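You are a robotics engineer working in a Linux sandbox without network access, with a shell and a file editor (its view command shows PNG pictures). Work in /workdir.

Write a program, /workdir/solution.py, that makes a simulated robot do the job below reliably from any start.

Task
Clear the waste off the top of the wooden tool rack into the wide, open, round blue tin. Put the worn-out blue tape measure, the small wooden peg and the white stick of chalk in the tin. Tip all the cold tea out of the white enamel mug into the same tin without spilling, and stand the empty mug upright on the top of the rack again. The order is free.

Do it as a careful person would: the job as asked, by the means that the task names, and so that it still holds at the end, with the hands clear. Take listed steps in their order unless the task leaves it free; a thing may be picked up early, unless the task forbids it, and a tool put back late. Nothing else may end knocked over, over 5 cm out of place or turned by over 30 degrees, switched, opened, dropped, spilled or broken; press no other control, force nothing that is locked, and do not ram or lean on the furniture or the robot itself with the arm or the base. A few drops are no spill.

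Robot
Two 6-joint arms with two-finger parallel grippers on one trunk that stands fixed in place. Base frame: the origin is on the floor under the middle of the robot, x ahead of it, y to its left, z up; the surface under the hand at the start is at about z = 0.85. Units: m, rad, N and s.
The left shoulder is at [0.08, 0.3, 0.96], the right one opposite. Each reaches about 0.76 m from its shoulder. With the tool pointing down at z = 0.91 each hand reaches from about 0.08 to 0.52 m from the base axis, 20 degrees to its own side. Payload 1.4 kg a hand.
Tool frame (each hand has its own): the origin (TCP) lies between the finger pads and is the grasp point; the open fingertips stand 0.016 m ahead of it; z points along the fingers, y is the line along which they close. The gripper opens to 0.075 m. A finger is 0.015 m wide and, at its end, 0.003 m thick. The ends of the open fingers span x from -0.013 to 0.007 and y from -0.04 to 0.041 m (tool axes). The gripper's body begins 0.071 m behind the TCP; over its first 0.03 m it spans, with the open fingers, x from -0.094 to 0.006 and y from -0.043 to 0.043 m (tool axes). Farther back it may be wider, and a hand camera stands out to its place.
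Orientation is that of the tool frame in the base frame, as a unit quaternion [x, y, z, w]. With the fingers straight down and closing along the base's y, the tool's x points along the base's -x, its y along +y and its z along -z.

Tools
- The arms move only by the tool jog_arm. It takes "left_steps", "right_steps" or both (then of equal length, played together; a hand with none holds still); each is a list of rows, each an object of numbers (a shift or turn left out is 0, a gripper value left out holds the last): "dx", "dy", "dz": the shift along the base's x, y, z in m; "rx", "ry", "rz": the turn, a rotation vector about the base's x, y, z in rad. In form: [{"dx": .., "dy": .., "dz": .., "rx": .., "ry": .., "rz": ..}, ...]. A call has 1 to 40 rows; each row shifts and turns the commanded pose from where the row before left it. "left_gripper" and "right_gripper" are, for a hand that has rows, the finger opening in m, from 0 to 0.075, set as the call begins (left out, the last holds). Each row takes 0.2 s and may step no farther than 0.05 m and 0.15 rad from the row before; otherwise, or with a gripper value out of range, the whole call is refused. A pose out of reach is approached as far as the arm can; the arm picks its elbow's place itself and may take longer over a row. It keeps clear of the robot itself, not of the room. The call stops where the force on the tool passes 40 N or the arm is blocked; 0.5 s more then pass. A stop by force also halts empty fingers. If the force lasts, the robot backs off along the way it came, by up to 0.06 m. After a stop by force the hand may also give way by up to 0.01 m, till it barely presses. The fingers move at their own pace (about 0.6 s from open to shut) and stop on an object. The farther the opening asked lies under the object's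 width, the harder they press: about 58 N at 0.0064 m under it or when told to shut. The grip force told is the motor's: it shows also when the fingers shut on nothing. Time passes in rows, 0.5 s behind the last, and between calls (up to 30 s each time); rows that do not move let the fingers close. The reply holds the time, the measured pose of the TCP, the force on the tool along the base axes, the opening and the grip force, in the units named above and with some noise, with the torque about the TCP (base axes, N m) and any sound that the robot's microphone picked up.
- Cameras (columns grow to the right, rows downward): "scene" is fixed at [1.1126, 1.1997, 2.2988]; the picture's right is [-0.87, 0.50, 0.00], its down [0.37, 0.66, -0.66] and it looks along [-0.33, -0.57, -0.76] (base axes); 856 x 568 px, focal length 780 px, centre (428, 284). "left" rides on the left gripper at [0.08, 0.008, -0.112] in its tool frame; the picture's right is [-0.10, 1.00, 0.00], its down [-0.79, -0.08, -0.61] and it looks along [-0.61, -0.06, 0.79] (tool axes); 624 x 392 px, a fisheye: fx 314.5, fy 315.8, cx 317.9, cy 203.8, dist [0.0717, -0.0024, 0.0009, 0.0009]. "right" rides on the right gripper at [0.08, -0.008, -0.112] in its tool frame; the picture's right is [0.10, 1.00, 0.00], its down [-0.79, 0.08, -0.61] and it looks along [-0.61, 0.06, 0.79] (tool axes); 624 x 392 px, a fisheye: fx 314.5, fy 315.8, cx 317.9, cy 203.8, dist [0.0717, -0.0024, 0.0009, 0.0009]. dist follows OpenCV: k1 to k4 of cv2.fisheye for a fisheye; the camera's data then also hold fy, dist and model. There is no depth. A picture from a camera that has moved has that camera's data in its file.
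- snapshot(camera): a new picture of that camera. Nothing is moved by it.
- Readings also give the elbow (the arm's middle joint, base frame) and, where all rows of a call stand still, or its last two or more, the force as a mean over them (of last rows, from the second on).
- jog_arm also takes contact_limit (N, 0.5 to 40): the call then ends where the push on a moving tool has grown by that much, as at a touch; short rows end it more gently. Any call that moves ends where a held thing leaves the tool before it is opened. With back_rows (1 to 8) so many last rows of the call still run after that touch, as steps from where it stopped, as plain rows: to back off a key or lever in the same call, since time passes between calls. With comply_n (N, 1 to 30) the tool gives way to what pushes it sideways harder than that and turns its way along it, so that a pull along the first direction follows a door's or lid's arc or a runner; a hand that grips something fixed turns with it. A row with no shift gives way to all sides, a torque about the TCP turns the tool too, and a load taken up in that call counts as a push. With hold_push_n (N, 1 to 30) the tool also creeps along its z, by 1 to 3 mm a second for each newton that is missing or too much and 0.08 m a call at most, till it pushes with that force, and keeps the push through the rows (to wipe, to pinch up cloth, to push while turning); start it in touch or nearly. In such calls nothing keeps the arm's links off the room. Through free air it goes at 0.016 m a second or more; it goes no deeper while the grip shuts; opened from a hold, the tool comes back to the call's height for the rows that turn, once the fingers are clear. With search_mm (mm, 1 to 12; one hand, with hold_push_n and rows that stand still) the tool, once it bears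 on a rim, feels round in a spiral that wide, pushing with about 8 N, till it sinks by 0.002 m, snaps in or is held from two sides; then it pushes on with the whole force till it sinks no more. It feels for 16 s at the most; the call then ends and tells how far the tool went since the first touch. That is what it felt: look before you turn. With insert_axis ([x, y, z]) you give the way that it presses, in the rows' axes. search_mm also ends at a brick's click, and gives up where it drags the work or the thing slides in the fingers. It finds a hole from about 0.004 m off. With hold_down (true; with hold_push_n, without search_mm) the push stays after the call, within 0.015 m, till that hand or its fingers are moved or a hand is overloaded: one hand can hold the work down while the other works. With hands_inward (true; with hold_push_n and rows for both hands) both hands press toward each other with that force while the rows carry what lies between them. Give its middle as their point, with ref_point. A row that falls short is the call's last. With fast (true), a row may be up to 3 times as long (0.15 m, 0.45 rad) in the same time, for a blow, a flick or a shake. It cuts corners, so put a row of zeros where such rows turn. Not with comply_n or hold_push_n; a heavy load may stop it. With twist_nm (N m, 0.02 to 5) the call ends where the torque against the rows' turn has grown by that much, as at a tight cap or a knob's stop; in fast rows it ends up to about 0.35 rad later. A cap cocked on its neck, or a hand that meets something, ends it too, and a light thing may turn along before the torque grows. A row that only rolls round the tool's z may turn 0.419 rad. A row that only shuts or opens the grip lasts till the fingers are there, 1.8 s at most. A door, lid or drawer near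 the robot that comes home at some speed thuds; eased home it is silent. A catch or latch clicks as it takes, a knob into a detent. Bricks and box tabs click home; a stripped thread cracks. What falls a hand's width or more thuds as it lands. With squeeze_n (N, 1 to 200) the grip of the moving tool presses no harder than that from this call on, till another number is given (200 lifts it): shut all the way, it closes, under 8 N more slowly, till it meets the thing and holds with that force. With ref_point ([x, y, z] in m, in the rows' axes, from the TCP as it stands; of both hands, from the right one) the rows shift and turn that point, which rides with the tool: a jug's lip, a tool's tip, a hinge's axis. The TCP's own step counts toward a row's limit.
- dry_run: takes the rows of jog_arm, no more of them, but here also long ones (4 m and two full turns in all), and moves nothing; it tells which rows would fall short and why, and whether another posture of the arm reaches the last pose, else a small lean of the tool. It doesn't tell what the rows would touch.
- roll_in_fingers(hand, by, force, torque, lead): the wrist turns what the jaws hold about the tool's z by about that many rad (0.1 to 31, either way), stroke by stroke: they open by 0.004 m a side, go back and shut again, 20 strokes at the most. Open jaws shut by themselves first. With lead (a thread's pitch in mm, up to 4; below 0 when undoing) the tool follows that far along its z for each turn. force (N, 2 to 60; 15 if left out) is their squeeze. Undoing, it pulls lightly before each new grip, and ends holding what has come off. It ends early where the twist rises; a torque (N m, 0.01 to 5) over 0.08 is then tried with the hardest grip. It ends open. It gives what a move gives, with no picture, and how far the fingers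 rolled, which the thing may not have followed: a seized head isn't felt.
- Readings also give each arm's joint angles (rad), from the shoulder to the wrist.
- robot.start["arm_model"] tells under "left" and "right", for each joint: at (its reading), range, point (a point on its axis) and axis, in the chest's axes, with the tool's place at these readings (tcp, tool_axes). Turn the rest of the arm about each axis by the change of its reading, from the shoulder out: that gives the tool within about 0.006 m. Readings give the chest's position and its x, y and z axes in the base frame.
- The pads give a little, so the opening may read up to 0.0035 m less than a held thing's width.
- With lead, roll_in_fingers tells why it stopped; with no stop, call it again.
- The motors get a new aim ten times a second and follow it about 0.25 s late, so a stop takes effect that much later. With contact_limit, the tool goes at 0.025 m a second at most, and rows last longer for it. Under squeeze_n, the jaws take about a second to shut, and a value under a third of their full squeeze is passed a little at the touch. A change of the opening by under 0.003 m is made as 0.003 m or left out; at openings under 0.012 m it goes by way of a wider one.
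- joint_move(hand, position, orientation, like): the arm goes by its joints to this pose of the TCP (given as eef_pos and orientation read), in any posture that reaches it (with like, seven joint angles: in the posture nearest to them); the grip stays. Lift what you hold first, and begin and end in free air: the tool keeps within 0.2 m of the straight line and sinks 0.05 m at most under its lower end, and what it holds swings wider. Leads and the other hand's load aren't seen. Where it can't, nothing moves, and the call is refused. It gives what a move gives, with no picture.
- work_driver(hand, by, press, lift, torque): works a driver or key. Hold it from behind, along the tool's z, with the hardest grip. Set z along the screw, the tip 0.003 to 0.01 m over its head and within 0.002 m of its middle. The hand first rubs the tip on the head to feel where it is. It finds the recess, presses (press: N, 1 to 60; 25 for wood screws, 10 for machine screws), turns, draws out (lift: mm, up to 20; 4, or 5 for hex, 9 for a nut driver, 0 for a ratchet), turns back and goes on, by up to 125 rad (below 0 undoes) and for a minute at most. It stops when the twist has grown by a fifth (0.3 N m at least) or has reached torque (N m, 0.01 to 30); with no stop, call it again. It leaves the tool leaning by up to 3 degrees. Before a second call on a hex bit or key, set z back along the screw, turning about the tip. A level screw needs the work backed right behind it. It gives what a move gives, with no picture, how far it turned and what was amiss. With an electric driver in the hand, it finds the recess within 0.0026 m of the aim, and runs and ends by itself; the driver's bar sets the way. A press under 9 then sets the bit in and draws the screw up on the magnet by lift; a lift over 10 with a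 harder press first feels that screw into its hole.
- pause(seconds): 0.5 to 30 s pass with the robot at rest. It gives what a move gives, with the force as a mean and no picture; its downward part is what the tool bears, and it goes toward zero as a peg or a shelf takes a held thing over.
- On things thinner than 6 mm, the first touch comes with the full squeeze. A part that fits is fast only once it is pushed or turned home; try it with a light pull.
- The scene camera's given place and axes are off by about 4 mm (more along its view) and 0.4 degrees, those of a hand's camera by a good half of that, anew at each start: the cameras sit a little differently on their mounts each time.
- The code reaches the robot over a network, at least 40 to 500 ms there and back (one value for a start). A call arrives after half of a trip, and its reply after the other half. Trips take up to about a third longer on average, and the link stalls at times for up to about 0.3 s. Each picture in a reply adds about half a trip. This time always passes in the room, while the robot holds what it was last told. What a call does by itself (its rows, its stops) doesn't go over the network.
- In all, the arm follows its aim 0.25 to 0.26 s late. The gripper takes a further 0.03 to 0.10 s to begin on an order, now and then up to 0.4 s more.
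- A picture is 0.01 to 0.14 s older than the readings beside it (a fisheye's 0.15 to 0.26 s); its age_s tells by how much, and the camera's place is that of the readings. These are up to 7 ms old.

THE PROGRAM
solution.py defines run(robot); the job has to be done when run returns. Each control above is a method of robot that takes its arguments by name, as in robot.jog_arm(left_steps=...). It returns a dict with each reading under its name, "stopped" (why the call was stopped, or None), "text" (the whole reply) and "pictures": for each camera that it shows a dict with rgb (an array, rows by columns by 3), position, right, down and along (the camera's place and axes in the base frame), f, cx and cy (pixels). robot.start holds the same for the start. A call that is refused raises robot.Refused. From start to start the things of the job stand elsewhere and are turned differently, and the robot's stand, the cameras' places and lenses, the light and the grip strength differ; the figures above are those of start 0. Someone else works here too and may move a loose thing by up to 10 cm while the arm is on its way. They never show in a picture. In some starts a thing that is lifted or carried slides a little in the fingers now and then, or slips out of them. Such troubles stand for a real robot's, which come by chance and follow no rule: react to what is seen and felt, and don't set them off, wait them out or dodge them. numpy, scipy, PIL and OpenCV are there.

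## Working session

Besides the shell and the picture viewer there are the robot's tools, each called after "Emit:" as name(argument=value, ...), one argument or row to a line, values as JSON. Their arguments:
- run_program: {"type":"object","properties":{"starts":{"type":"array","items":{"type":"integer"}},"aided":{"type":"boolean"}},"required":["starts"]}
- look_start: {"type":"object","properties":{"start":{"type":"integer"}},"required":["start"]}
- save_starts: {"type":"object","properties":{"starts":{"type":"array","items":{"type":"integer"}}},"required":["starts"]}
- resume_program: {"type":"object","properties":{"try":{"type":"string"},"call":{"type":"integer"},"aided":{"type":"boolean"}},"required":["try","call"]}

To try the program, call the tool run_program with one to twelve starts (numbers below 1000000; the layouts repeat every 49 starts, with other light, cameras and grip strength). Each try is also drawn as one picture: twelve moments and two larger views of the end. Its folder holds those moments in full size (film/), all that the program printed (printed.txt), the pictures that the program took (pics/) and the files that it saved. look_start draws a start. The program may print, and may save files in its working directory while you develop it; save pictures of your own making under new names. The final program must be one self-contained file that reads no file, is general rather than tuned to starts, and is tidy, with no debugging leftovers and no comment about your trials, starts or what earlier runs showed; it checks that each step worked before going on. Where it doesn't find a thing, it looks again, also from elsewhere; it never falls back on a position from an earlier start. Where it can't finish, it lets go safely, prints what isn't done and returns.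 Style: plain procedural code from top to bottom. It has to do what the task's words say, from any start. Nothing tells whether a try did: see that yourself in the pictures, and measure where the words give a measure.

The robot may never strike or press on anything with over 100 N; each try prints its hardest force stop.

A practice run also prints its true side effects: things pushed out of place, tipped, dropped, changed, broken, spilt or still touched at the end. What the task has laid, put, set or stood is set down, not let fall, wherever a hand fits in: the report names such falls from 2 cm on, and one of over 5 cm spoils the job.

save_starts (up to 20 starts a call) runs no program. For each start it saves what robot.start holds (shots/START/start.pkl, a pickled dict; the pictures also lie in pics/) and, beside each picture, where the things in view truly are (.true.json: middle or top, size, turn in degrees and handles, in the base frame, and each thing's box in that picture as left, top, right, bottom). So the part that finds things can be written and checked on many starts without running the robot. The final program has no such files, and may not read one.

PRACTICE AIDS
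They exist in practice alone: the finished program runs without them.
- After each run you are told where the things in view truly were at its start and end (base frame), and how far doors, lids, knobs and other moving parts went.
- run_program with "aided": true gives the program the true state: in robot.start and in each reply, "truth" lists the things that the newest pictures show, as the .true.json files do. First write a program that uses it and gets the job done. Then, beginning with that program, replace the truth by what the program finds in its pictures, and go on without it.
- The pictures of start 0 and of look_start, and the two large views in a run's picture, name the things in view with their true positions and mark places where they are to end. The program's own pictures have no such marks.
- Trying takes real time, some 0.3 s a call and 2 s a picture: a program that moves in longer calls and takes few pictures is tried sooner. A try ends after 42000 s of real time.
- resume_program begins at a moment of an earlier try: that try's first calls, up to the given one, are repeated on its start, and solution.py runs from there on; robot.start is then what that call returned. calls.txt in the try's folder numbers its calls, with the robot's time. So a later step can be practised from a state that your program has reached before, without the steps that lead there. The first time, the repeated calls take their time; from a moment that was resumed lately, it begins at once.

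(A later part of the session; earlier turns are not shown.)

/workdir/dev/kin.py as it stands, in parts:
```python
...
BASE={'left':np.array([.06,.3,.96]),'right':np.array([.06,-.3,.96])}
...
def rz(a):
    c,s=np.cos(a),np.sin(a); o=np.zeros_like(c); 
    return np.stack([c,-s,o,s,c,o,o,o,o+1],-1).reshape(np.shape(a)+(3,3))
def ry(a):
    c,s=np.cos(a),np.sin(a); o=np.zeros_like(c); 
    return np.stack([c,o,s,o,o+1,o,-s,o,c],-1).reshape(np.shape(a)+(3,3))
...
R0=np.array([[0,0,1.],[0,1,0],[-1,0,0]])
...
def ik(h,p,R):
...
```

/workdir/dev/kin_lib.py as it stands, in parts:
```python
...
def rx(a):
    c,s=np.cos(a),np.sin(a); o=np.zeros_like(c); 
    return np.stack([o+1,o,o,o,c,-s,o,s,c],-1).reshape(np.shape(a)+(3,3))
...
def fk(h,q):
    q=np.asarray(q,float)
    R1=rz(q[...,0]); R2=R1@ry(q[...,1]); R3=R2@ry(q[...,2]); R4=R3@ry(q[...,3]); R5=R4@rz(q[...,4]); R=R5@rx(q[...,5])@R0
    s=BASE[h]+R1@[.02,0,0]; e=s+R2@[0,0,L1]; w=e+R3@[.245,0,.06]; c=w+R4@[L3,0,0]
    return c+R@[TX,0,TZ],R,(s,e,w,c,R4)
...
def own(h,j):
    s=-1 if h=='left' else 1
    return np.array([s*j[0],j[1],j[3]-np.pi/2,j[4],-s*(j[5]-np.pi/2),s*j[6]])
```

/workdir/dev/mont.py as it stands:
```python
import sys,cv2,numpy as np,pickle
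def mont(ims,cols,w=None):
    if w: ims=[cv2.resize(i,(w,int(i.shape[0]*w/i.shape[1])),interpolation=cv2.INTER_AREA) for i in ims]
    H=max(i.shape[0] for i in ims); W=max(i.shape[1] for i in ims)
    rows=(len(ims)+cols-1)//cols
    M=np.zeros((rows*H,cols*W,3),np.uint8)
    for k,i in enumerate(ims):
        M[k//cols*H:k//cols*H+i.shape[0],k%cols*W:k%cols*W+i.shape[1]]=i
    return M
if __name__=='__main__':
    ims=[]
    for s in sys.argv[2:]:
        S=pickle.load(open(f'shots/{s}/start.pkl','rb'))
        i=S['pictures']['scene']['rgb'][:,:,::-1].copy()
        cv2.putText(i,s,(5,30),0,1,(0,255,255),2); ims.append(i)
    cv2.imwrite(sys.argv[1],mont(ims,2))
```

```bash
cd /workdir/dev; cat > lay.py <<'E'
import json,numpy as np
def truth(s):
    T={}
    for k in (s%49,s%49+49):
        for c in('scene','left','right'):
            try: L=json.load(open(f'/workdir/dev/shots/{k}/pics/000_{c}.true.json'))['things']
            except FileNotFoundError: continue
            for t in L:
                n=t['name']
                if n=='wood stain tin': n+=' R' if t['centre'][1]<0 else ' L'
                T.setdefault(n,t)
    m=T['enamel mug']; a=np.radians(m['yaw']); m['axis']=np.array(m['centre'][:2])-.016*np.array([np.cos(a),np.sin(a)])
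    return T
E
cat > feas.py <<'E'
from kin import *
from lay import truth
np.set_printoptions(precision=2,suppress=True,linewidth=200)
D=np.radians
def ok(h,p,R,m=.06,e=.006):
    q,mm,ee=ik(h,p,R); return (mm>m)&(ee>e)
def grasps(hy):
    out=[]
    for a in D(np.arange(0,360,15)):
        if abs((a-hy+np.pi)%(2*np.pi)-np.pi)<D(45): continue
        for th in (10,20,30,40,50,60):
            for s in(1,-1):
                R=rz(a-s*np.pi/2)@ry(D(90.-th))@R0
                out.append((a,th,s,np.array([.04*np.cos(a),.04*np.sin(a),.066]),R))
    return out
def pours(h,g,tin,phi1=115):
    a,th,s,pg,Rg=g
    b,p0,dp,off=np.meshgrid(a+D(np.arange(75,286,15)),D(np.arange(0,360,15)),D([-60,-30,0,30,60]),[0,.025,.05],indexing='ij')
    b,p0,dp,off=[x.ravel() for x in(b,p0,dp,off)]
    u=BASE[h][:2]-tin; u/=np.linalg.norm(u)
    for t in np.linspace(0,1,7):
        phi=D(25+(phi1-25)*t); Rm=rz(p0+dp*t)@ry(np.array(phi))@rz(-b)
        lip=np.c_[tin+off[:,None]*u,np.full(len(b),.935+.015+max(0,.08*np.cos(phi)))]
        p=lip+np.einsum('nij,nj->ni',Rm,pg-np.c_[.043*np.cos(b),.043*np.sin(b),b*0+.08])
        k=ok(h,p,Rm@Rg); b,p0,dp,off=b[k],p0[k],dp[k],off[k]
    return (b-a),p0,dp,off
for s in range(49):
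    T=truth(s); m=T['enamel mug']; tin=np.array(T['biscuit tin']['centre'][:2]); o=f"{s:2d} "
    for h in('left','right'):
        best={}; thg=99
        for g in grasps(D(m['yaw'])):
            p=np.r_[m['axis'],.85]+g[3]
            if not(ok(h,p,g[4]) and ok(h,p+[0,0,.035],g[4])): continue
            thg=min(thg,g[1]); r=pours(h,g,tin)
            if len(r[0]): best[g[1]]=min(best.get(g[1],9),float(r[3].min()))
        o+=f"| {h} mug {np.linalg.norm(m['axis']-BASE[h][:2]):.2f} tin {np.linalg.norm(tin-BASE[h][:2]):.2f} th>={thg} pour {dict(list(sorted(best.items()))[:3])} "
    print(o)
E
time python3 feas.py
```

```text
 0 | left mug 0.67 tin 0.61 th>=60 pour {60: 0.0} | right mug 0.90 tin 0.68 th>=99 pour {} 
 1 | left mug 0.61 tin 0.61 th>=40 pour {50: 0.0, 60: 0.0} | right mug 0.80 tin 0.60 th>=99 pour {} 
 2 | left mug 0.74 tin 0.72 th>=99 pour {} | right mug 0.86 tin 0.57 th>=99 pour {} 
 3 | left mug 0.62 tin 0.70 th>=50 pour {60: 0.025} | right mug 0.76 tin 0.64 th>=99 pour {} 
 4 | left mug 0.50 tin 0.60 th>=20 pour {50: 0.0, 60: 0.0} | right mug 0.66 tin 0.46 th>=60 pour {60: 0.0} 
 5 | left mug 0.57 tin 0.64 th>=30 pour {50: 0.05, 60: 0.0} | right mug 0.66 tin 0.53 th>=60 pour {60: 0.0} 
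 6 | left mug 0.56 tin 0.55 th>=30 pour {50: 0.0, 60: 0.0} | right mug 0.67 tin 0.41 th>=60 pour {60: 0.0} 
 7 | left mug 0.51 tin 0.58 th>=20 pour {50: 0.0, 60: 0.0} | right mug 0.66 tin 0.39 th>=50 pour {50: 0.0, 60: 0.0} 
 8 | left mug 0.61 tin 0.68 th>=40 pour {60: 0.025} | right mug 0.79 tin 0.60 th>=99 pour {} 
 9 | left mug 0.66 tin 0.73 th>=50 pour {60: 0.05} | right mug 0.86 tin 0.61 th>=99 pour {} 
10 | left mug 0.64 tin 0.68 th>=50 pour {60: 0.0} | right mug 0.84 tin 0.59 th>=99 pour {} 
11 | left mug 0.57 tin 0.71 th>=40 pour {60: 0.05} | right mug 0.76 tin 0.48 th>=99 pour {} 
12 | left mug 0.59 tin 0.54 th>=40 pour {40: 0.0, 50: 0.0, 60: 0.0} | right mug 0.78 tin 0.50 th>=99 pour {} 
13 | left mug 0.56 tin 0.67 th>=30 pour {60: 0.0} | right mug 0.90 tin 0.58 th>=99 pour {} 
14 | left mug 0.67 tin 0.58 th>=60 pour {60: 0.0} | right mug 0.85 tin 0.55 th>=99 pour {} 
15 | left mug 0.58 tin 0.57 th>=40 pour {50: 0.025, 60: 0.0} | right mug 0.73 tin 0.52 th>=99 pour {} 
16 | left mug 0.58 tin 0.67 th>=40 pour {60: 0.0} | right mug 0.70 tin 0.55 th>=99 pour {} 
17 | left mug 0.66 tin 0.70 th>=50 pour {60: 0.025} | right mug 0.84 tin 0.50 th>=99 pour {} 
18 | left mug 0.57 tin 0.56 th>=30 pour {50: 0.0, 60: 0.0} | right mug 0.81 tin 0.67 th>=99 pour {} 
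19 | left mug 0.67 tin 0.61 th>=60 pour {60: 0.0} | right mug 0.92 tin 0.61 th>=99 pour {} 
20 | left mug 0.69 tin 0.49 th>=60 pour {60: 0.0} | right mug 0.90 tin 0.57 th>=99 pour {} 
21 | left mug 0.51 tin 0.72 th>=20 pour {60: 0.025} | right mug 0.71 tin 0.55 th>=99 pour {} 
22 | left mug 0.60 tin 0.75 th>=40 pour {} | right mug 0.77 tin 0.55 th>=99 pour {} 
23 | left mug 0.64 tin 0.59 th>=50 pour {50: 0.0, 60: 0.0} | right mug 0.89 tin 0.57 th>=99 pour {} 
24 | left mug 0.49 tin 0.52 th>=10 pour {40: 0.05, 50: 0.0, 60: 0.0} | right mug 0.75 tin 0.47 th>=99 pour {} 
25 | left mug 0.74 tin 0.61 th>=99 pour {} | right mug 0.90 tin 0.58 th>=99 pour {} 
26 | left mug 0.68 tin 0.70 th>=60 pour {60: 0.025} | right mug 0.83 tin 0.57 th>=99 pour {} 
27 | left mug 0.59 tin 0.68 th>=40 pour {60: 0.025} | right mug 0.67 tin 0.52 th>=60 pour {60: 0.0} 
28 | left mug 0.56 tin 0.56 th>=30 pour {40: 0.025, 50: 0.0, 60: 0.0} | right mug 0.87 tin 0.52 th>=99 pour {} 
29 | left mug 0.48 tin 0.56 th>=10 pour {40: 0.025, 50: 0.0, 60: 0.0} | right mug 0.78 tin 0.62 th>=99 pour {} 
30 | left mug 0.55 tin 0.65 th>=30 pour {50: 0.05, 60: 0.0} | right mug 0.71 tin 0.58 th>=99 pour {} 
31 | left mug 0.52 tin 0.56 th>=20 pour {50: 0.0, 60: 0.0} | right mug 0.71 tin 0.55 th>=99 pour {} 
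32 | left mug 0.54 tin 0.67 th>=30 pour {60: 0.0} | right mug 0.69 tin 0.44 th>=60 pour {60: 0.0} 
33 | left mug 0.57 tin 0.82 th>=30 pour {} | right mug 0.60 tin 0.58 th>=40 pour {50: 0.0, 60: 0.0} 
34 | left mug 0.62 tin 0.75 th>=50 pour {} | right mug 0.77 tin 0.59 th>=99 pour {} 
35 | left mug 0.64 tin 0.60 th>=50 pour {50: 0.0, 60: 0.0} | right mug 0.81 tin 0.57 th>=99 pour {} 
36 | left mug 0.64 tin 0.75 th>=50 pour {} | right mug 0.75 tin 0.58 th>=99 pour {} 
37 | left mug 0.62 tin 0.68 th>=40 pour {60: 0.0} | right mug 0.79 tin 0.46 th>=99 pour {} 
38 | left mug 0.64 tin 0.67 th>=50 pour {50: 0.05, 60: 0.0} | right mug 0.79 tin 0.52 th>=99 pour {} 
39 | left mug 0.69 tin 0.73 th>=60 pour {60: 0.05} | right mug 0.69 tin 0.52 th>=60 pour {60: 0.0} 
40 | left mug 0.52 tin 0.63 th>=20 pour {50: 0.025, 60: 0.0} | right mug 0.82 tin 0.53 th>=99 pour {} 
41 | left mug 0.67 tin 0.53 th>=60 pour {60: 0.0} | right mug 0.91 tin 0.59 th>=99 pour {} 
42 | left mug 0.64 tin 0.71 th>=50 pour {60: 0.05} | right mug 0.82 tin 0.57 th>=99 pour {} 
43 | left mug 0.63 tin 0.65 th>=50 pour {50: 0.05, 60: 0.0} | right mug 0.78 tin 0.50 th>=99 pour {} 
44 | left mug 0.69 tin 0.63 th>=60 pour {60: 0.0} | right mug 0.81 tin 0.53 th>=99 pour {} 
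45 | left mug 0.66 tin 0.64 th>=50 pour {50: 0.025, 60: 0.0} | right mug 0.89 tin 0.60 th>=99 pour {} 
46 | left mug 0.65 tin 0.61 th>=50 pour {50: 0.0, 60: 0.0} | right mug 0.75 tin 0.51 th>=99 pour {} 
47 | left mug 0.61 tin 0.63 th>=40 pour {50: 0.025, 60: 0.0} | right mug 0.82 tin 0.53 th>=99 pour {} 
48 | left mug 0.60 tin 0.55 th>=40 pour {50: 0.0, 60: 0.0} | right mug 0.72 tin 0.44 th>=99 pour {} 
real	0m9.538s
user	0m8.835s
sys	0m0.868s
```

```bash
cd /workdir; sed '/^if __name__/,$d' dev/kin.py > dev/kin_lib.py; cat > dev/probe3.py <<'E'
import pickle
D=np.radians
np.set_printoptions(precision=4,suppress=True,linewidth=200)
LOG=open('out.txt','w')
def say(*a): print(*a,file=LOG,flush=True)
def pose(r,h): return np.array(r[h+'_eef_pos']),Rot.from_quat(r[h+'_orientation']).as_matrix()
OFF=np.array([-.0045,-.0025,-.001])
S={}
def follow(robot,h,poses,v=.03,w=.1,tag='',**kw):
    p0,R0_=pose(S['r'],h); rows=[]
    for p,R in poses:
        p=p-OFF; d=p-p0; a=Rot.from_matrix(R@R0_.T).as_rotvec(); n=int(np.ceil(max(np.linalg.norm(d)/v,np.linalg.norm(a)/w,1e-3)))
        rows+=[dict(zip(('dx','dy','dz','rx','ry','rz'),map(float,np.r_[d,a]/n)))]*n; p0,R0_=p,R
    for k in range(0,len(rows),40):
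        r=S['r']=robot.jog_arm(**{h+'_steps':rows[k:k+40]},**kw)
    report(h,tag,p0,R0_)
def report(h,tag,p0=None,R0_=None):
    r=S['r']; p,R=pose(r,h)
    m=[t for t in r.get('truth',[]) if t['name']=='enamel mug']
    say(tag,r['time_s'],r['stopped'],'err',None if p0 is None else (p-p0,np.degrees(Rot.from_matrix(R@R0_.T).as_rotvec()).round(1)),r[h+'_force'],r[h+'_width'],r[h+'_gripper_force'],[l for l in r['text'].split('\n') if 'reach' in l or 'sound' in l],m and {k:v for k,v in m[0].items() if k not in('name','size')},m and ((np.array(m[0]['centre'])-p)@R,(np.array(m[0]['handles'][0])-p)@R))
def snap(robot,h):
    robot.snapshot(camera=h); robot.snapshot(camera='scene')
def run(robot):
    h='left'; S['r']=robot.start
    T={t['name']:t for t in robot.start['truth']}
    m=T['enamel mug']; a=D(m['yaw']); c=np.r_[np.array(m['centre'][:2])-.016*np.array([np.cos(a),np.sin(a)]),.85]; tin=np.array(T['biscuit tin']['centre'][:2])
    S['r']=robot.jog_arm(left_steps=[dict(dz=.03)]*4,right_steps=[dict(dz=.03)]*4,left_gripper=.035)
    S['r']=robot.jog_arm(right_steps=[dict(dx=-.02,dy=-.03,rz=-.1)]*8)
    al=D(75.); th=D(58.)
    Rg=rz(al-np.pi/2)@ry(np.pi/2-th)@R0; e=np.array([np.cos(al),np.sin(al),0]); tg=np.array([np.sin(al),-np.cos(al),0])
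    pg=e*.036+tg*.012+[0,0,.08-.015]
    follow(robot,h,[(c+pg-tg*.05+[0,0,.08],Rg)],tag='pre'); snap(robot,h)
    follow(robot,h,[(c+pg-e*.006-tg*.01+[0,0,.035],Rg)],tag='over')
    follow(robot,h,[(c+pg-e*.006,Rg)],v=.01,tag='in'); snap(robot,h)
    follow(robot,h,[(c+pg-e*.003,Rg)],v=.01,tag='in2')
    S['r']=robot.jog_arm(left_steps=[{}]*3,left_gripper=0.,squeeze_n=40); report(h,'shut'); snap(robot,h)
    follow(robot,h,[(c+pg+[0,0,.03],Rg)],v=.01,tag='lift'); snap(robot,h)
    best=None
    u=BASE[h][:2]-tin; u/=np.linalg.norm(u)
    for b in al+D(np.arange(90,271,15)):
      for p0 in D(np.arange(0,360,15)):
        for dp in D([-30,0,30]):
          for off in(.02,.04):
            t=np.linspace(0,1,11); phi=D(25+100*t); Rm=rz(p0+dp*t)@ry(phi)@rz(-b)
            lip=np.c_[np.tile(tin+off*u,(11,1)),.95+np.maximum(0,.08*np.cos(phi))]
            p=lip+Rm@(pg-[.043*np.cos(b),.043*np.sin(b),.08]); q,mm,ee=ik(h,p,Rm@Rg)
            sc=min(mm.min()/.1,ee.min()/.01,1.5)-off*10-.1*abs(b-al-np.pi)-.1*abs(dp)
            if best is None or sc>best[0]: best=(sc,np.degrees([b-al,p0,dp]),off,p,Rm@Rg,phi,mm.min(),ee.min())
    say(best[:3],best[6:]); P,R,phi=best[3:6]
    follow(robot,h,[(c+pg+[0,0,.11],Rg)],v=.015,tag='high')
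    follow(robot,h,[(P[0],R[0])],v=.015,w=.05,tag='carry'); snap(robot,h)
    for k in range(1,11):
        follow(robot,h,[(P[k],R[k])],v=.015,w=.04,tag='tip%d'%round(np.degrees(phi[k])))
        if k in(2,4,6,7,8,10): snap(robot,h)
    S['r']=robot.pause(seconds=2)
    follow(robot,h,[(P[k],R[k]) for k in range(9,-1,-1)],v=.02,w=.1,tag='back')
    follow(robot,h,[(c+pg+[0,0,.11],Rg),(c+pg+[0,0,.02],Rg)],v=.02,w=.08,tag='ret'); snap(robot,h)
    for z in(.012,.006,0,-.006,-.012): follow(robot,h,[(c+pg+[0,0,z],Rg)],v=.01,tag='down')
    follow(robot,h,[(c+pg-e*.006,Rg)],v=.01,tag='open',left_gripper=.025)
    follow(robot,h,[(c+pg-e*.006-tg*.01+[0,0,.05],Rg),(c+pg-tg*.1+[0,0,.1],Rg)],v=.02,tag='away'); snap(robot,h)
E
cat dev/kin_lib.py dev/probe3.py > solution.py
```

```text
(no output)
```

Emit:
run_program(
  starts=[3],
  aided=true,
)

```text
start 3: the program ran to its end; ended at 66 s after 56 calls; force stops 1, the hardest at 40 N; side effects: biscuits was pushed out of place; picture: runs/006_start3/film.png
truly, at the start (base frame, m): tape measure middle [0.574, -0.272, 0.883], turned -113.0 degrees; biscuit tin middle [0.652, -0.068, 0.892], turned -95.0 degrees; chalk stick middle [0.551, 0.127, 0.856], turned 36.0 degrees; beech peg middle [0.576, 0.34, 0.859], turned 69.0 degrees; enamel mug middle [0.683, 0.157, 0.89], turned 9.0 degrees; tool rack top top [0.7, -0.15, 0.85], turned -90.0 degrees; wood stain tin middle [0.641, -0.44, 0.912], turned -90.0 degrees; crane pendant in button middle [0.514, -0.64, 0.909], slid to -0.0 (shut 0.0, open 0.004); crane pendant out button middle [0.566, -0.64, 0.909], slid to -0.0 (shut 0.0, open 0.004); crane pendant middle [0.6, -0.64, 0.875], turned -90.0 degrees; crane pendant down button middle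 [0.618, -0.64, 0.909], slid to -0.0 (shut 0.0, open 0.004); wood screw box middle [0.53, -0.1, 0.525], turned -91.0 degrees; crane pendant up button middle [0.67, -0.64, 0.909], slid to -0.0 (shut 0.0, open 0.004); wood stain tin middle [0.82, 0.42, 0.912], turned -60.0 degrees
truly, at the end (base frame, m): tape measure middle [0.574, -0.272, 0.883], turned -113.0 degrees; biscuit tin middle [0.684, 0.015, 0.892], turned -84.0 degrees; chalk stick middle [0.551, 0.127, 0.856], turned 36.0 degrees; beech peg middle [0.576, 0.34, 0.859], turned 69.0 degrees; enamel mug middle [0.695, 0.165, 0.89], turned 42.0 degrees; tool rack top top [0.7, -0.15, 0.85], turned -90.0 degrees; crane pendant in button middle [0.514, -0.64, 0.909], slid to -0.0 (shut 0.0, open 0.004); wood stain tin middle [0.82, 0.42, 0.912], turned -60.0 degrees; sealant cartridge middle [0.93, 0.3, 0.992], turned -125.0 degrees; crane pendant out button middle [0.566, -0.64, 0.909], slid to -0.0 (shut 0.0, open 0.004); glue cartridge middle [0.92, 0.46, 0.992], turned -78.0 degrees; spirit level middle [0.83, -0.1, 0.876], turned 88.0 degrees; crane pendant down button middle [0.618, -0.64, 0.909], slid to -0.0 (shut 0.0, open 0.004); crane pendant middle [0.6, -0.64, 0.875], turned -90.0 degrees; wood stain tin middle [0.641, -0.44, 0.912], turned -90.0 degrees
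truly, parts that move: crane pendant in button slides from 0 (shut) to 4 (open) mm: -0 at the start, -0 to -0 on the way, -0 at the end; crane pendant out button slides from 0 (shut) to 4 (open) mm: -0 at the start, -0 to -0 on the way, -0 at the end; crane pendant down button slides from 0 (shut) to 4 (open) mm: -0 at the start, -0 to -0 on the way, -0 at the end; crane pendant up button slides from 0 (shut) to 4 (open) mm: -0 at the start, -0 to -0 on the way, -0 at the end
```

```bash
cd /workdir; d=$(ls -d runs/* | tail -1); sed 's/array//g; s/  */ /g' $d/out.txt | cut -c1-330; ls $d/pics/*.png | wc -l
```

```text
pre 6.6 None err (([0.0015, 0.0035, 0.0107]), ([-0.2, -0.5, 0.9])) [-5.8, 0.6, 0.2] 0.035 0.0 [] {'centre': [0.683, 0.157, 0.89], 'yaw': 9.0, 'tilt': 0, 'foot_top_z': [0.85, 0.93], 'handles': [[0.739, 0.167, 0.901]]} (([ 0.0746, -0.0373, 0.1018]), ([ 0.0381, -0.014 , 0.1402]))
over 8.6 None err (([-0.0036, -0.001 , -0.006 ]), ([ 0.2, 0.8, -0.6])) [-11.4, 1.5, -0.6] 0.035 0.1 [] {'centre': [0.683, 0.157, 0.89], 'yaw': 9.0, 'tilt': 0, 'foot_top_z': [0.85, 0.93], 'handles': [[0.739, 0.167, 0.901]]} (([ 0.0395, -0.0251, 0.0402]), ([ 0.0025, -0.0004, 0.0773]))
in 10.1 None err (([ 0.0013, -0.0007, 0.0025]), ([-0. , -0.2, -0.4])) [-3.3, 1.1, 1.1] 0.035 0.0 [] {'centre': [0.683, 0.157, 0.89], 'yaw': 9.0, 'tilt': 0, 'foot_top_z': [0.85, 0.93], 'handles': [[0.739, 0.167, 0.901]]} (([ 0.0255, -0.0268, 0.013 ]), ([-0.0109, -0.0023, 0.0508]))
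in2 11.5 None err (([ 0.002 , -0.0023, 0.0038]), ([-0.2, -0.7, -0.3])) [2.9, 0.3, 1.1] 0.035 0.2 [] {'centre': [0.683, 0.157, 0.89], 'yaw': 9.0, 'tilt': 0, 'foot_top_z': [0.85, 0.93], 'handles': [[0.739, 0.167, 0.901]]} (([ 0.0272, -0.0284, 0.0125]), ([-0.0088, -0.004 , 0.0507]))
shut 13.8 None err None [-2.8, 0.9, 2.7] 0.0106 29.1 [] {'centre': [0.696, 0.153, 0.895], 'yaw': 21.0, 'tilt': 6, 'foot_top_z': [0.848, 0.942], 'handles': [[0.748, 0.172, 0.911]]} (([ 0.0222, -0.0251, 0.0219]), ([-0.0148, 0.0068, 0.0524]))
lift 16.1 None err (([-0.0029, -0.0014, -0.0192]), ([0.4, 1.5, 0.1])) [-2.6, 0.3, -1.4] 0.0104 31.6 [] {'centre': [0.689, 0.16, 0.895], 'yaw': 21.0, 'tilt': 7, 'foot_top_z': [0.847, 0.943], 'handles': [[0.742, 0.179, 0.91]]} (([ 0.023 , -0.0266, 0.0228]), ([-0.0151, 0.0054, 0.0532]))
(np.float64(-0.04647870007893441), ([150., 225., 0.]), 0.02) (np.float64(0.02058811774808955), np.float64(0.002859073926880784))
high 19.2 None err (([-0.0064, 0.0063, -0.0116]), ([1.9, 3. , 0.5])) [-12.6, 1.2, -5.9] 0.0101 30.7 [] {'centre': [0.686, 0.169, 0.982], 'yaw': 22.0, 'tilt': 8, 'foot_top_z': [0.932, 1.031], 'handles': [[0.738, 0.189, 0.997]]} (([ 0.0223, -0.0258, 0.0237]), ([-0.0156, 0.0069, 0.0522]))
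carry 22.6 None err (([ 0.0027, 0.0011, -0.0057]), ([ 0.9, 0.8, -1.8])) [-0.4, 0.4, -1.5] 0.0101 29.9 [] {'centre': [0.704, -0.007, 0.999], 'yaw': 15.0, 'tilt': 33, 'foot_top_z': [0.926, 1.072], 'handles': [[0.748, 0.001, 1.036]]} (([ 0.0252, -0.025 , 0.0246]), ([-0.0142, 0.0064, 0.0535]))
tip35 24.9 None err (([ 0.0055, -0.001 , -0.0211]), ([ 1.2, 1.4, -0.2])) [7.7, -3.7, -1.9] 0.0101 29.8 [] {'centre': [0.708, -0.009, 0.989], 'yaw': 13.0, 'tilt': 43, 'foot_top_z': [0.911, 1.067], 'handles': [[0.747, -0.004, 1.031]]} (([ 0.0251, -0.0272, 0.0247]), ([-0.0132, 0.0049, 0.0533]))
tip45 26.6 None err (([ 0.0023, -0.0018, -0.0006]), ([ 0.4, 0.1, -0.8])) [-0.3, 0.0, -3.2] 0.0101 30.0 [] {'centre': [0.704, -0.012, 1.015], 'yaw': 7.0, 'tilt': 53, 'foot_top_z': [0.934, 1.096], 'handles': [[0.737, -0.013, 1.063]]} (([ 0.0242, -0.0281, 0.0233]), ([-0.0148, 0.0038, 0.0525]))
tip55 28.8 None err (([0.0009, 0.0002, 0.0064]), ([-0.1, -0.6, -1. ])) [7.6, -5.3, -1.4] 0.0099 29.7 [] {'centre': [0.702, -0.012, 1.025], 'yaw': 0.0, 'tilt': 63, 'foot_top_z': [0.943, 1.106], 'handles': [[0.727, -0.019, 1.076]]} (([ 0.0243, -0.0277, 0.024 ]), ([-0.0146, 0.0035, 0.0521]))
tip65 30.5 None err (([-0.0013, 0.0018, 0.0252]), ([-1.4, -1.9, -0.4])) [-0.7, 2.0, 0.0] 0.0099 30.4 [] {'centre': [0.696, -0.014, 1.046], 'yaw': -9.0, 'tilt': 73, 'foot_top_z': [0.967, 1.125], 'handles': [[0.714, -0.026, 1.1]]} (([ 0.0236, -0.0265, 0.0231]), ([-0.0158, 0.0052, 0.0519]))
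tip75 32.7 None err (([0.0007, 0.0018, 0.002 ]), ([-0.7, -0.3, 0.1])) [2.8, -2.3, -1.3] 0.0099 29.2 [] {'centre': [0.692, -0.019, 1.02], 'yaw': -27.0, 'tilt': 82, 'foot_top_z': [0.944, 1.095], 'handles': [[0.706, -0.038, 1.073]]} (([ 0.0231, -0.0271, 0.023 ]), ([-0.0158, 0.0042, 0.0525]))
tip85 34.4 None err (([-0.0001, -0.001 , 0.0005]), ([ 0.1, 0.2, -0.6])) [-7.7, 7.2, 1.9] 0.0099 28.9 [] {'centre': [0.685, -0.029, 1.014], 'yaw': -51.0, 'tilt': 93, 'foot_top_z': [0.941, 1.087], 'handles': [[0.692, -0.055, 1.065]]} (([ 0.0227, -0.0278, 0.0233]), ([-0.0162, 0.0037, 0.0521]))
tip95 36.6 None err (([ 0.0022, 0. , -0.0018]), ([ 0.2, 0.2, -0.3])) [-5.7, 6.1, 1.0] 0.0098 28.6 [] {'centre': [0.679, -0.036, 1.012], 'yaw': -71.0, 'tilt': 103, 'foot_top_z': [0.934, 1.091], 'handles': [[0.68, -0.068, 1.06]]} (([ 0.0217, -0.0284, 0.0222]), ([-0.017 , 0.0032, 0.051 ]))
tip105 38.9 None err (([-0.0001, -0.0009, 0.001 ]), ([ 0.4, -0.1, -0.5])) [-4.7, 3.6, 0.3] 0.0098 28.6 [] {'centre': [0.668, -0.047, 1.02], 'yaw': -86.0, 'tilt': 113, 'foot_top_z': [0.939, 1.102], 'handles': [[0.663, -0.085, 1.064]]} (([ 0.0199, -0.0292, 0.0216]), ([-0.0191, 0.0028, 0.0509]))
tip115 41.1 None err (([-0.003 , -0.0005, 0.027 ]), ([-1.9, -2.2, -0.8])) [-1.4, 1.7, 3.0] 0.0098 28.4 [] {'centre': [0.655, -0.059, 1.052], 'yaw': -100.0, 'tilt': 123, 'foot_top_z': [0.971, 1.133], 'handles': [[0.643, -0.1, 1.091]]} (([ 0.0163, -0.0275, 0.0221]), ([-0.0223, 0.0044, 0.0509]))
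tip125 42.8 None err (([-0.0084, -0.0017, 0.0502]), ([-3.3, -3.6, -0.8])) [-13.4, 10.4, 14.0] 0.0098 28.9 [] {'centre': [0.639, -0.069, 1.081], 'yaw': -108.0, 'tilt': 133, 'foot_top_z': [1.003, 1.158], 'handles': [[0.622, -0.114, 1.113]]} (([ 0.017 , -0.0238, 0.0243]), ([-0.0222, 0.0078, 0.0526]))
back 50.9 None err (([-0.0038, -0.0113, -0.0821]), ([ 0.7, 1.8, -7.8])) [3.9, -4.3, -1.2] 0.0098 28.9 [] {'centre': [0.693, -0.025, 0.923], 'yaw': 9.0, 'tilt': 32, 'foot_top_z': [0.851, 0.995], 'handles': [[0.738, -0.021, 0.958]]} (([ 0.0232, -0.0293, 0.0233]), ([-0.0148, 0.002 , 0.0522]))
ret 54.8 None err (([0.0099, 0.0264, 0.0129]), ([ 1.9, -1.1, 5.1])) [4.5, 1.5, 1.9] 0.0069 31.3 [] {'centre': [0.717, 0.191, 0.922], 'yaw': 33.0, 'tilt': 20, 'foot_top_z': [0.86, 0.983], 'handles': [[0.758, 0.22, 0.951]]} (([ 0.0127, -0.0222, 0.0293]), ([-0.0294, 0.0144, 0.0451]))
down 56.8 None err (([0.0071, 0.012 , 0.0067]), ([-0. , -1.5, 1.7])) [12.0, 1.8, 1.7] 0.0069 30.5 [] {'centre': [0.713, 0.175, 0.909], 'yaw': 31.0, 'tilt': 21, 'foot_top_z': [0.846, 0.972], 'handles': [[0.755, 0.203, 0.937]]} (([ 0.0125, -0.0221, 0.0292]), ([-0.029 , 0.015 , 0.0448]))
down 57.9 None err (([0.007 , 0.0023, 0.0114]), ([-0.5, -2.3, 0.6])) [9.9, 3.2, 3.5] 0.0069 30.8 [] {'centre': [0.713, 0.166, 0.909], 'yaw': 30.0, 'tilt': 22, 'foot_top_z': [0.845, 0.973], 'handles': [[0.755, 0.193, 0.937]]} (([ 0.0117, -0.0209, 0.0287]), ([-0.0294, 0.0157, 0.0444]))
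down 59.0 None err (([ 0.0049, -0.0016, 0.0147]), ([-0.5, -1.7, 0. ])) [2.0, 4.4, 4.1] 0.0069 30.7 [] {'centre': [0.71, 0.161, 0.908], 'yaw': 29.0, 'tilt': 21, 'foot_top_z': [0.844, 0.971], 'handles': [[0.753, 0.188, 0.936]]} (([ 0.0101, -0.022 , 0.0277]), ([-0.0315, 0.0152, 0.0434]))
down 60.3 None err (([ 0.0057, -0.0015, 0.0176]), ([-0.9, -2.3, 0.1])) [5.3, 4.2, 6.0] 0.0069 31.4 [] {'centre': [0.711, 0.161, 0.906], 'yaw': 29.0, 'tilt': 22, 'foot_top_z': [0.842, 0.97], 'handles': [[0.754, 0.188, 0.934]]} (([ 0.0095, -0.022 , 0.0272]), ([-0.0321, 0.0151, 0.0435]))
down 61.6 None err (([ 0.0071, -0.0012, 0.0202]), ([-1. , -2.9, -0.1])) [-5.4, 5.1, 7.7] 0.007 32.1 [] {'centre': [0.713, 0.161, 0.904], 'yaw': 29.0, 'tilt': 22, 'foot_top_z': [0.84, 0.969], 'handles': [[0.756, 0.188, 0.932]]} (([ 0.0082, -0.0221, 0.0271]), ([-0.0331, 0.0151, 0.0436]))
open 62.6 stopped in row 2 (left hand): the force on the tool passed its limit at 40 N (the readings are from after the stop); the commanded pose is now the measured one err (([0.01 , 0.0011, 0.0064]), ([-0.7, -3.3, 0.1])) [-6.6, 1.6, -0.5] 0.022 0.2 [] {'centre': [0.716, 0.159, 0.894], 'yaw': 29.0, 'tilt': 7, 'foot_top_z': [0.8
away 65.0 None err (([-0.0009, -0.001 , -0.0075]), ([-0.1, 1.3, -0.2])) [8.9, -1.3, 1.4] 0.022 0.0 [] {'centre': [0.695, 0.165, 0.89], 'yaw': 42.0, 'tilt': 0, 'foot_top_z': [0.85, 0.93], 'handles': [[0.737, 0.203, 0.901]]} (([ 0.0395, -0.0197, 0.1563]), ([0.0133, 0.0279, 0.1756]))
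29
```

```bash
cd /workdir; python3 - <<'E'
import cv2,sys,glob,numpy as np
sys.path.insert(0,'/workdir/dev')
from mont import mont
F=sorted(glob.glob('runs/006_start3/pics/*.png'))[3:]
Lf=[f for f in F if 'left' in f]; Sc=[f for f in F if 'scene' in f]
ims=[]
for k in (1,2,4,5,6,7,8,9,10,11):
    a=cv2.imread(Lf[k]); b=cv2.imread(Sc[k])[40:300,360:600]
    ims.append(np.hstack([cv2.resize(a,(468,294),interpolation=cv2.INTER_AREA),cv2.resize(b,(271,294),interpolation=cv2.INTER_CUBIC)]))
cv2.imwrite('dev/m1.png',mont(ims,2))
E
```

```text
(no output)
```

View /workdir/dev/m1.png

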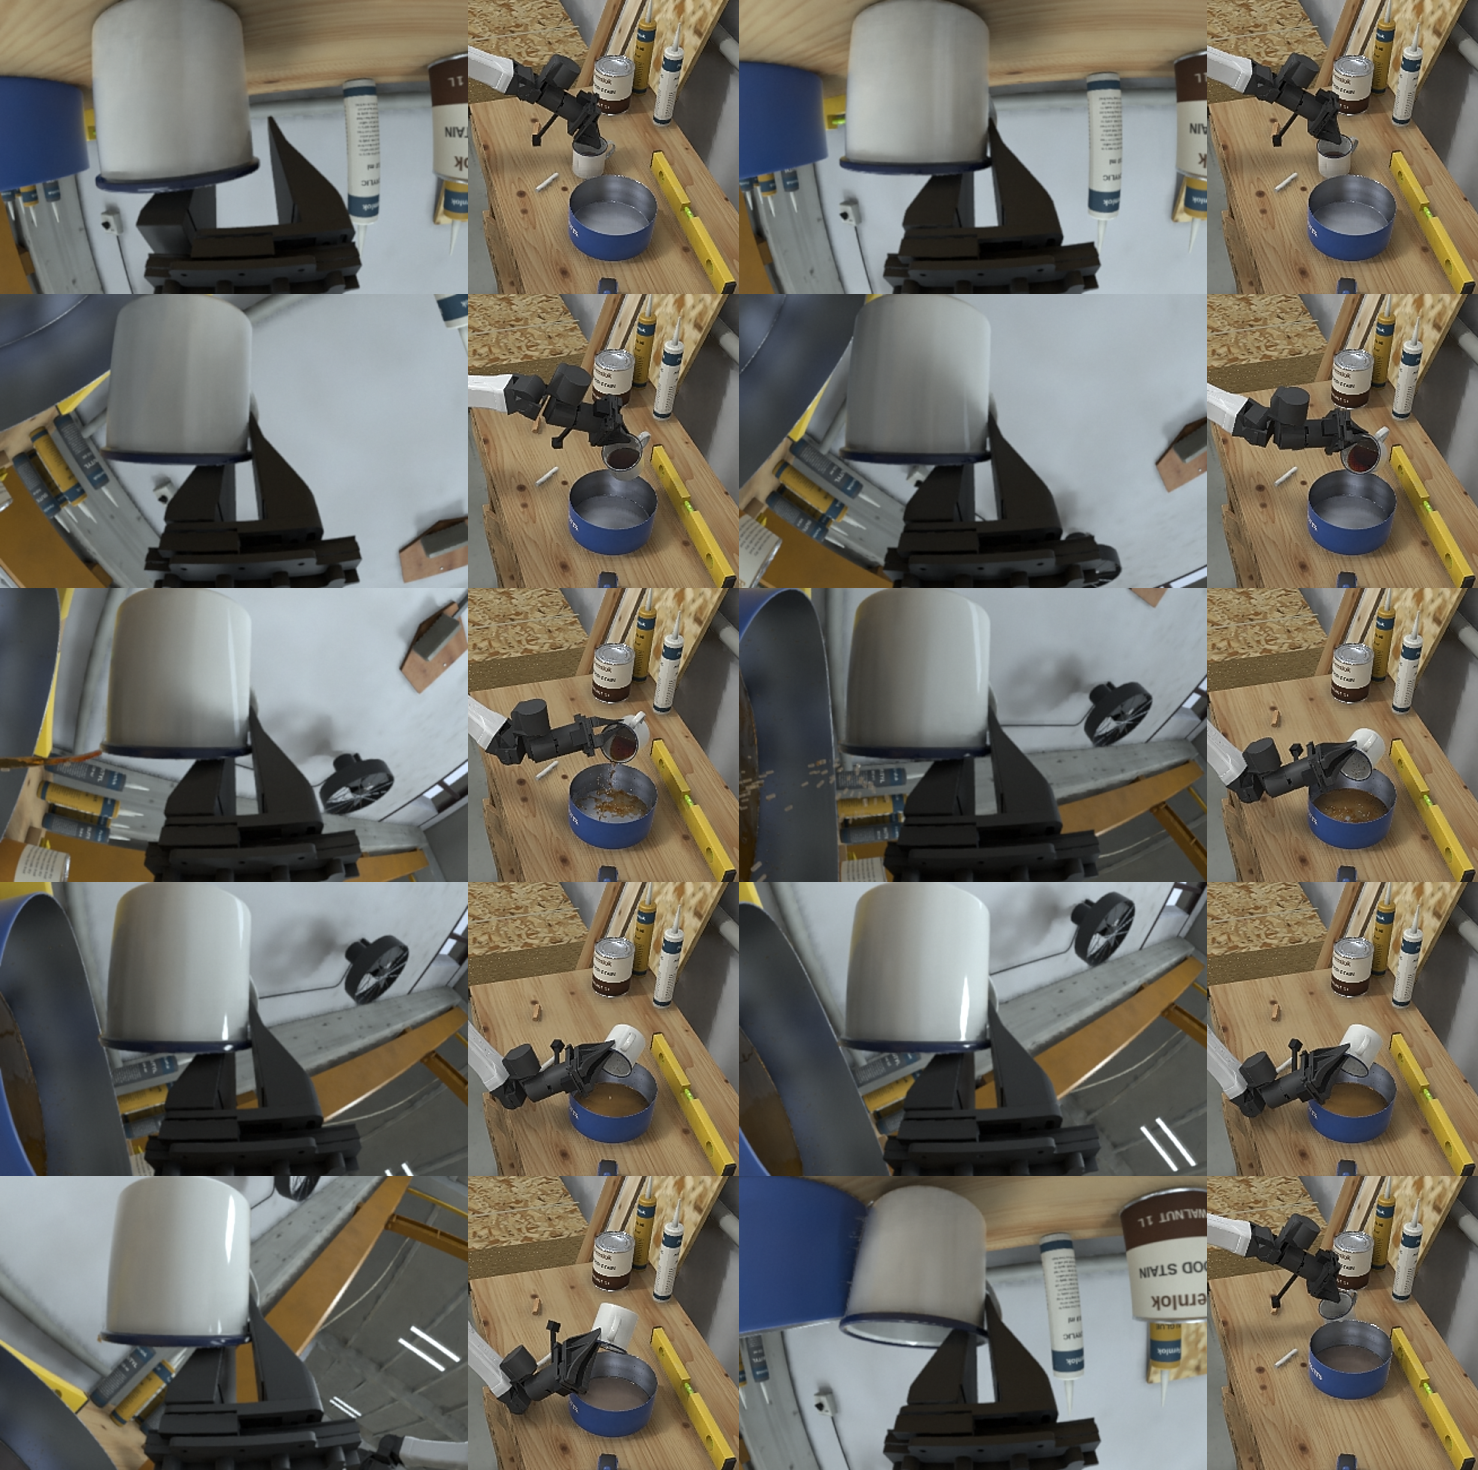

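```bash
cd /workdir; cat > dev/probe4.py <<'E'
import pickle
def pose(r,h): return np.array(r[h+'_eef_pos']),Rot.from_quat(r[h+'_orientation']).as_matrix()
def tool(head,tilt,roll): return rz(np.radians(head))@ry(np.radians(90.-tilt))@rx(np.radians(roll*1.))@R0
C={}
def goq(robot,h,q1,v=.035,w=.12,still=0):
    q0=C[h]
    for n in range(1,41):
        P,R,_=fk(h,q0+np.linspace(0,1,n+1)[:,None]*(q1-q0))
        d=np.diff(P,axis=0); a=Rot.from_matrix(R[1:]@R[:-1].transpose(0,2,1)).as_rotvec()
        if np.linalg.norm(d,axis=1).max()<v and np.linalg.norm(a,axis=1).max()<w: break
    rows=[dict(zip(('dx','dy','dz','rx','ry','rz'),map(float,np.r_[x,b]))) for x,b in zip(d,a)]
    r=robot.jog_arm(**{h+'_steps':rows+[{}]*min(still,40-n)}); C[h]=q1
    LOG.append((h,q0,q1,n,still,r)); return r
LOG=[]
def run(robot):
    r=robot.start
    for h in BASE:
        C[h]=own(h,r[h+'_joint angles']); p,R,_=fk(h,C[h]); goq(robot,h,ik(h,p+[0,0,.12],R)[0])
    for h,s in(('left',1),('right',-1)): goq(robot,h,ik(h,np.array([.27,.42*s,1.1]),tool(30*s,30,0))[0])
    rng=np.random.default_rng(1)
    for h,s in(('left',1),('right',-1)):
        k=0
        while k<25:
            p=np.array([rng.uniform(.38,.76),s*rng.uniform(-.05,.25),rng.uniform(1.06,1.12)])
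            head=np.degrees(np.arctan2(p[1]-.3*s,p[0]-.06))
            R=tool(head+rng.uniform(-15,15),rng.uniform(0,80),rng.choice([0,0,1])*rng.uniform(-100,100))
            q,m,e=ik(h,p,R)
            if m<.05 or e<.004: continue
            k+=1
            goq(robot,h,q,still=k%2*3)
            if k%3==0:
                for j in range(8): goq(robot,h,ik(h,p-[0,0,.004*(j+1)],R)[0])
                for j in range(8): goq(robot,h,ik(h,p-[0,0,.004*(7-j)],R)[0])
        goq(robot,h,ik(h,np.array([.27,.42*s,1.1]),tool(30*s,30,0))[0])
    pickle.dump(LOG,open('log.pkl','wb'))
E
cat dev/kin_lib.py dev/probe4.py > solution.py
```

```text
(no output)
```

Emit:
run_program(
  starts=[52],
)

```text
start 52: the program ran to its end; ended at 372 s after 312 calls; force stops 0; side effects: none; picture: runs/007_start52/film.png
truly, at the start (base frame, m): tape measure middle [0.574, -0.272, 0.883], turned -113.0 degrees; biscuit tin middle [0.652, -0.068, 0.892], turned -95.0 degrees; chalk stick middle [0.551, 0.127, 0.856], turned 36.0 degrees; beech peg middle [0.576, 0.34, 0.859], turned 69.0 degrees; enamel mug middle [0.683, 0.157, 0.89], turned 9.0 degrees; tool rack top top [0.7, -0.15, 0.85], turned -90.0 degrees; wood stain tin middle [0.641, -0.44, 0.912], turned -90.0 degrees; crane pendant in button middle [0.514, -0.64, 0.909], slid to -0.0 (shut 0.0, open 0.004); crane pendant out button middle [0.566, -0.64, 0.909], slid to -0.0 (shut 0.0, open 0.004); crane pendant middle [0.6, -0.64, 0.875], turned -90.0 degrees; crane pendant down button middle [0.618, -0.64, 0.909], slid to -0.0 (shut 0.0, open 0.004); wood screw box middle [0.53, -0.1, 0.525], turned -91.0 degrees; crane pendant up button middle [0.67, -0.64, 0.909], slid to -0.0 (shut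 0.0, open 0.004); wood stain tin middle [0.82, 0.42, 0.912], turned -60.0 degrees
truly, at the end (base frame, m): tape measure middle [0.574, -0.272, 0.883], turned -113.0 degrees; biscuit tin middle [0.652, -0.068, 0.892], turned -95.0 degrees; chalk stick middle [0.551, 0.127, 0.856], turned 36.0 degrees; beech peg middle [0.576, 0.34, 0.859], turned 69.0 degrees; enamel mug middle [0.683, 0.157, 0.89], turned 9.0 degrees; tool rack top top [0.7, -0.15, 0.85], turned -90.0 degrees; crane pendant in button middle [0.514, -0.64, 0.909], slid to -0.0 (shut 0.0, open 0.004); crane pendant out button middle [0.566, -0.64, 0.909], slid to -0.0 (shut 0.0, open 0.004); wood stain tin middle [0.641, -0.44, 0.912], turned -90.0 degrees
truly, parts that move: crane pendant in button slides from 0 (shut) to 4 (open) mm: -0 at the start, -0 to -0 on the way, -0 at the end; crane pendant out button slides from 0 (shut) to 4 (open) mm: -0 at the start, -0 to -0 on the way, -0 at the end; crane pendant down button slides from 0 (shut) to 4 (open) mm: -0 at the start, -0 to -0 on the way, -0 at the end; crane pendant up button slides from 0 (shut) to 4 (open) mm: -0 at the start, -0 to -0 on the way, -0 at the end
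```

```bash
cd /workdir/dev; python3 - <<'E'
import pickle,glob,numpy as np
from kin import *
np.set_printoptions(precision=1,suppress=True,linewidth=200)
L=pickle.load(open(sorted(glob.glob('runs/*_start52'))[-1]+'/log.pkl','rb'))
print([l for *_,r in L for l in r['text'].split('\n') if 'reach' in l or 'stopped' in l][:5])
for h in BASE:
    big=[(q0,q1,own(h,r[h+'_joint angles']),np.array(r[h+'_eef_pos'])-fk(h,q1)[0],st) for hh,q0,q1,n,st,r in L if hh==h and n>2]
    q0,q1,qm,e,st=map(np.array,zip(*big)); lag=(q1-qm)*1e3; dq=q1-q0
    print(h,'tcp err mean',e.mean(0)*1e3,'sd',e.std(0)*1e3)
    for j in range(6):
        k=abs(dq[:,j])>.05; A=np.c_[np.sign(dq[k,j]),np.ones(k.sum())]; x=np.linalg.lstsq(A,lag[k,j])[0]
        print('  j',j+1,'fric,bias mrad',x,'res',(lag[k,j]-A@x).std().round(1))
    S=[(np.array(r[h+'_eef_pos'])-fk(h,q1)[0],r[h+'_force'][2],np.linalg.norm(fk(h,q1)[0][:2]-BASE[h][:2])) for hh,q0,q1,n,st,r in L if hh==h and n==1]
    for k in range(0,64,16): print('  r %.2f'%S[k][2],'dz',np.array([s[0][2] for s in S[k:k+16]])*1e3,'fz',np.array([s[1] for s in S[k:k+16]]).round())
E
```

```text
[]
left tcp err mean [ 0.1  0.1 -0.3] sd [2.1 1.5 4.1]
  j 1 fric,bias mrad [1.6 0.8] res 2.5
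  j 2 fric,bias mrad [10.9  1.6] res 3.3
  j 3 fric,bias mrad [ 9.4 -2. ] res 6.6
  j 4 fric,bias mrad [7.7 0.1] res 4.7
  j 5 fric,bias mrad [ 4.5 -1.1] res 3.3
  j 6 fric,bias mrad [5.4 0.7] res 2.8
  r 0.53 dz [ -2.8  -4.1  -3.4  -4.1  -5.4  -4.1  -2.9  -3.4  -7.4  -8.9  -9.  -10.9  -8.6  -9.8  -8.6  -8.7] fz [ 4.  2.  2.  2.  2.  2.  1.  2. -2. -3. -4. -5. -3. -3. -4. -3.]
  r 0.51 dz [ -3.4  -3.1  -1.    0.3   0.8   3.    4.7   5.    0.9  -3.7  -4.6  -5.7  -6.1  -6.3  -9.1 -10. ] fz [ 2.  2.  2.  3.  1.  2.  2.  2. -1. -2. -2. -2. -1. -2. -2. -4.]
  r 0.45 dz [ 3.9  2.2 -1.3 -1.8 -4.2 -4.4 -3.8 -4.7 -8.5 -5.  -5.7 -3.6 -1.5  0.9  0.6  1.6] fz [ 3.  1.  2.  2.  2.  4.  2.  2. -4. -2. -2. -2. -6. -3. -6. -4.]
  r 0.50 dz [-2.4 -0.6 -0.4  0.1 -0.2  0.1 -0.1  2.  -1.9 -6.5 -7.  -6.7 -7.  -8.3 -9.7 -8.2] fz [ 2.  2.  1.  3.  2.  3.  1.  2. -1. -4. -4. -3. -2. -5. -2. -2.]
right tcp err mean [-0.2  0.5 -0.6] sd [1.9 1.7 4.2]
  j 1 fric,bias mrad [ 3.2 -0.8] res 2.4
  j 2 fric,bias mrad [11.5  1.8] res 5.8
  j 3 fric,bias mrad [10.2 -2.6] res 7.8
  j 4 fric,bias mrad [ 7.9 -0.3] res 6.6
  j 5 fric,bias mrad [ 5.8 -1.1] res 3.3
  j 6 fric,bias mrad [ 5.5 -0. ] res 2.3
  r 0.45 dz [-3.  -3.7 -4.2 -3.9 -3.5 -4.  -3.5 -3.7 -7.5 -6.7 -5.9 -4.3 -3.2 -2.7 -1.3  0.2] fz [ 3.  4.  4.  2.  2.  2.  1.  2. -3. -3. -4. -3. -2. -2. -4. -5.]
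  r 0.43 dz [ 0.8  0.8  3.2  2.5  2.8  3.4  2.9  2.8 -1.6 -7.1 -7.7 -7.2 -7.8 -7.2 -7.8 -7.1] fz [ 2.  2.  1.  2.  1.  2.  2.  3. -1. -3. -4. -2. -2. -2. -6. -3.]
  r 0.51 dz [ -5.6  -6.4  -5.9  -5.6  -6.1  -4.9  -5.3  -6.5 -10.2  -8.2  -5.8  -2.7  -2.5   0.    1.7   1.8] fz [ 3.  3.  2.  3.  3.  3.  2.  4. -2. -4. -5. -4. -4. -6. -4. -3.]
  r 0.65 dz [9.1 6.9 7.3 6.1 8.  7.5 7.4 7.9 3.4 1.2 1.1 3.5 3.1 3.  2.3 4. ] fz [ 1.  2.  4.  2.  3.  2.  2.  1. -0. -1. -3. -0. -3. -1. -3.  1.]
```

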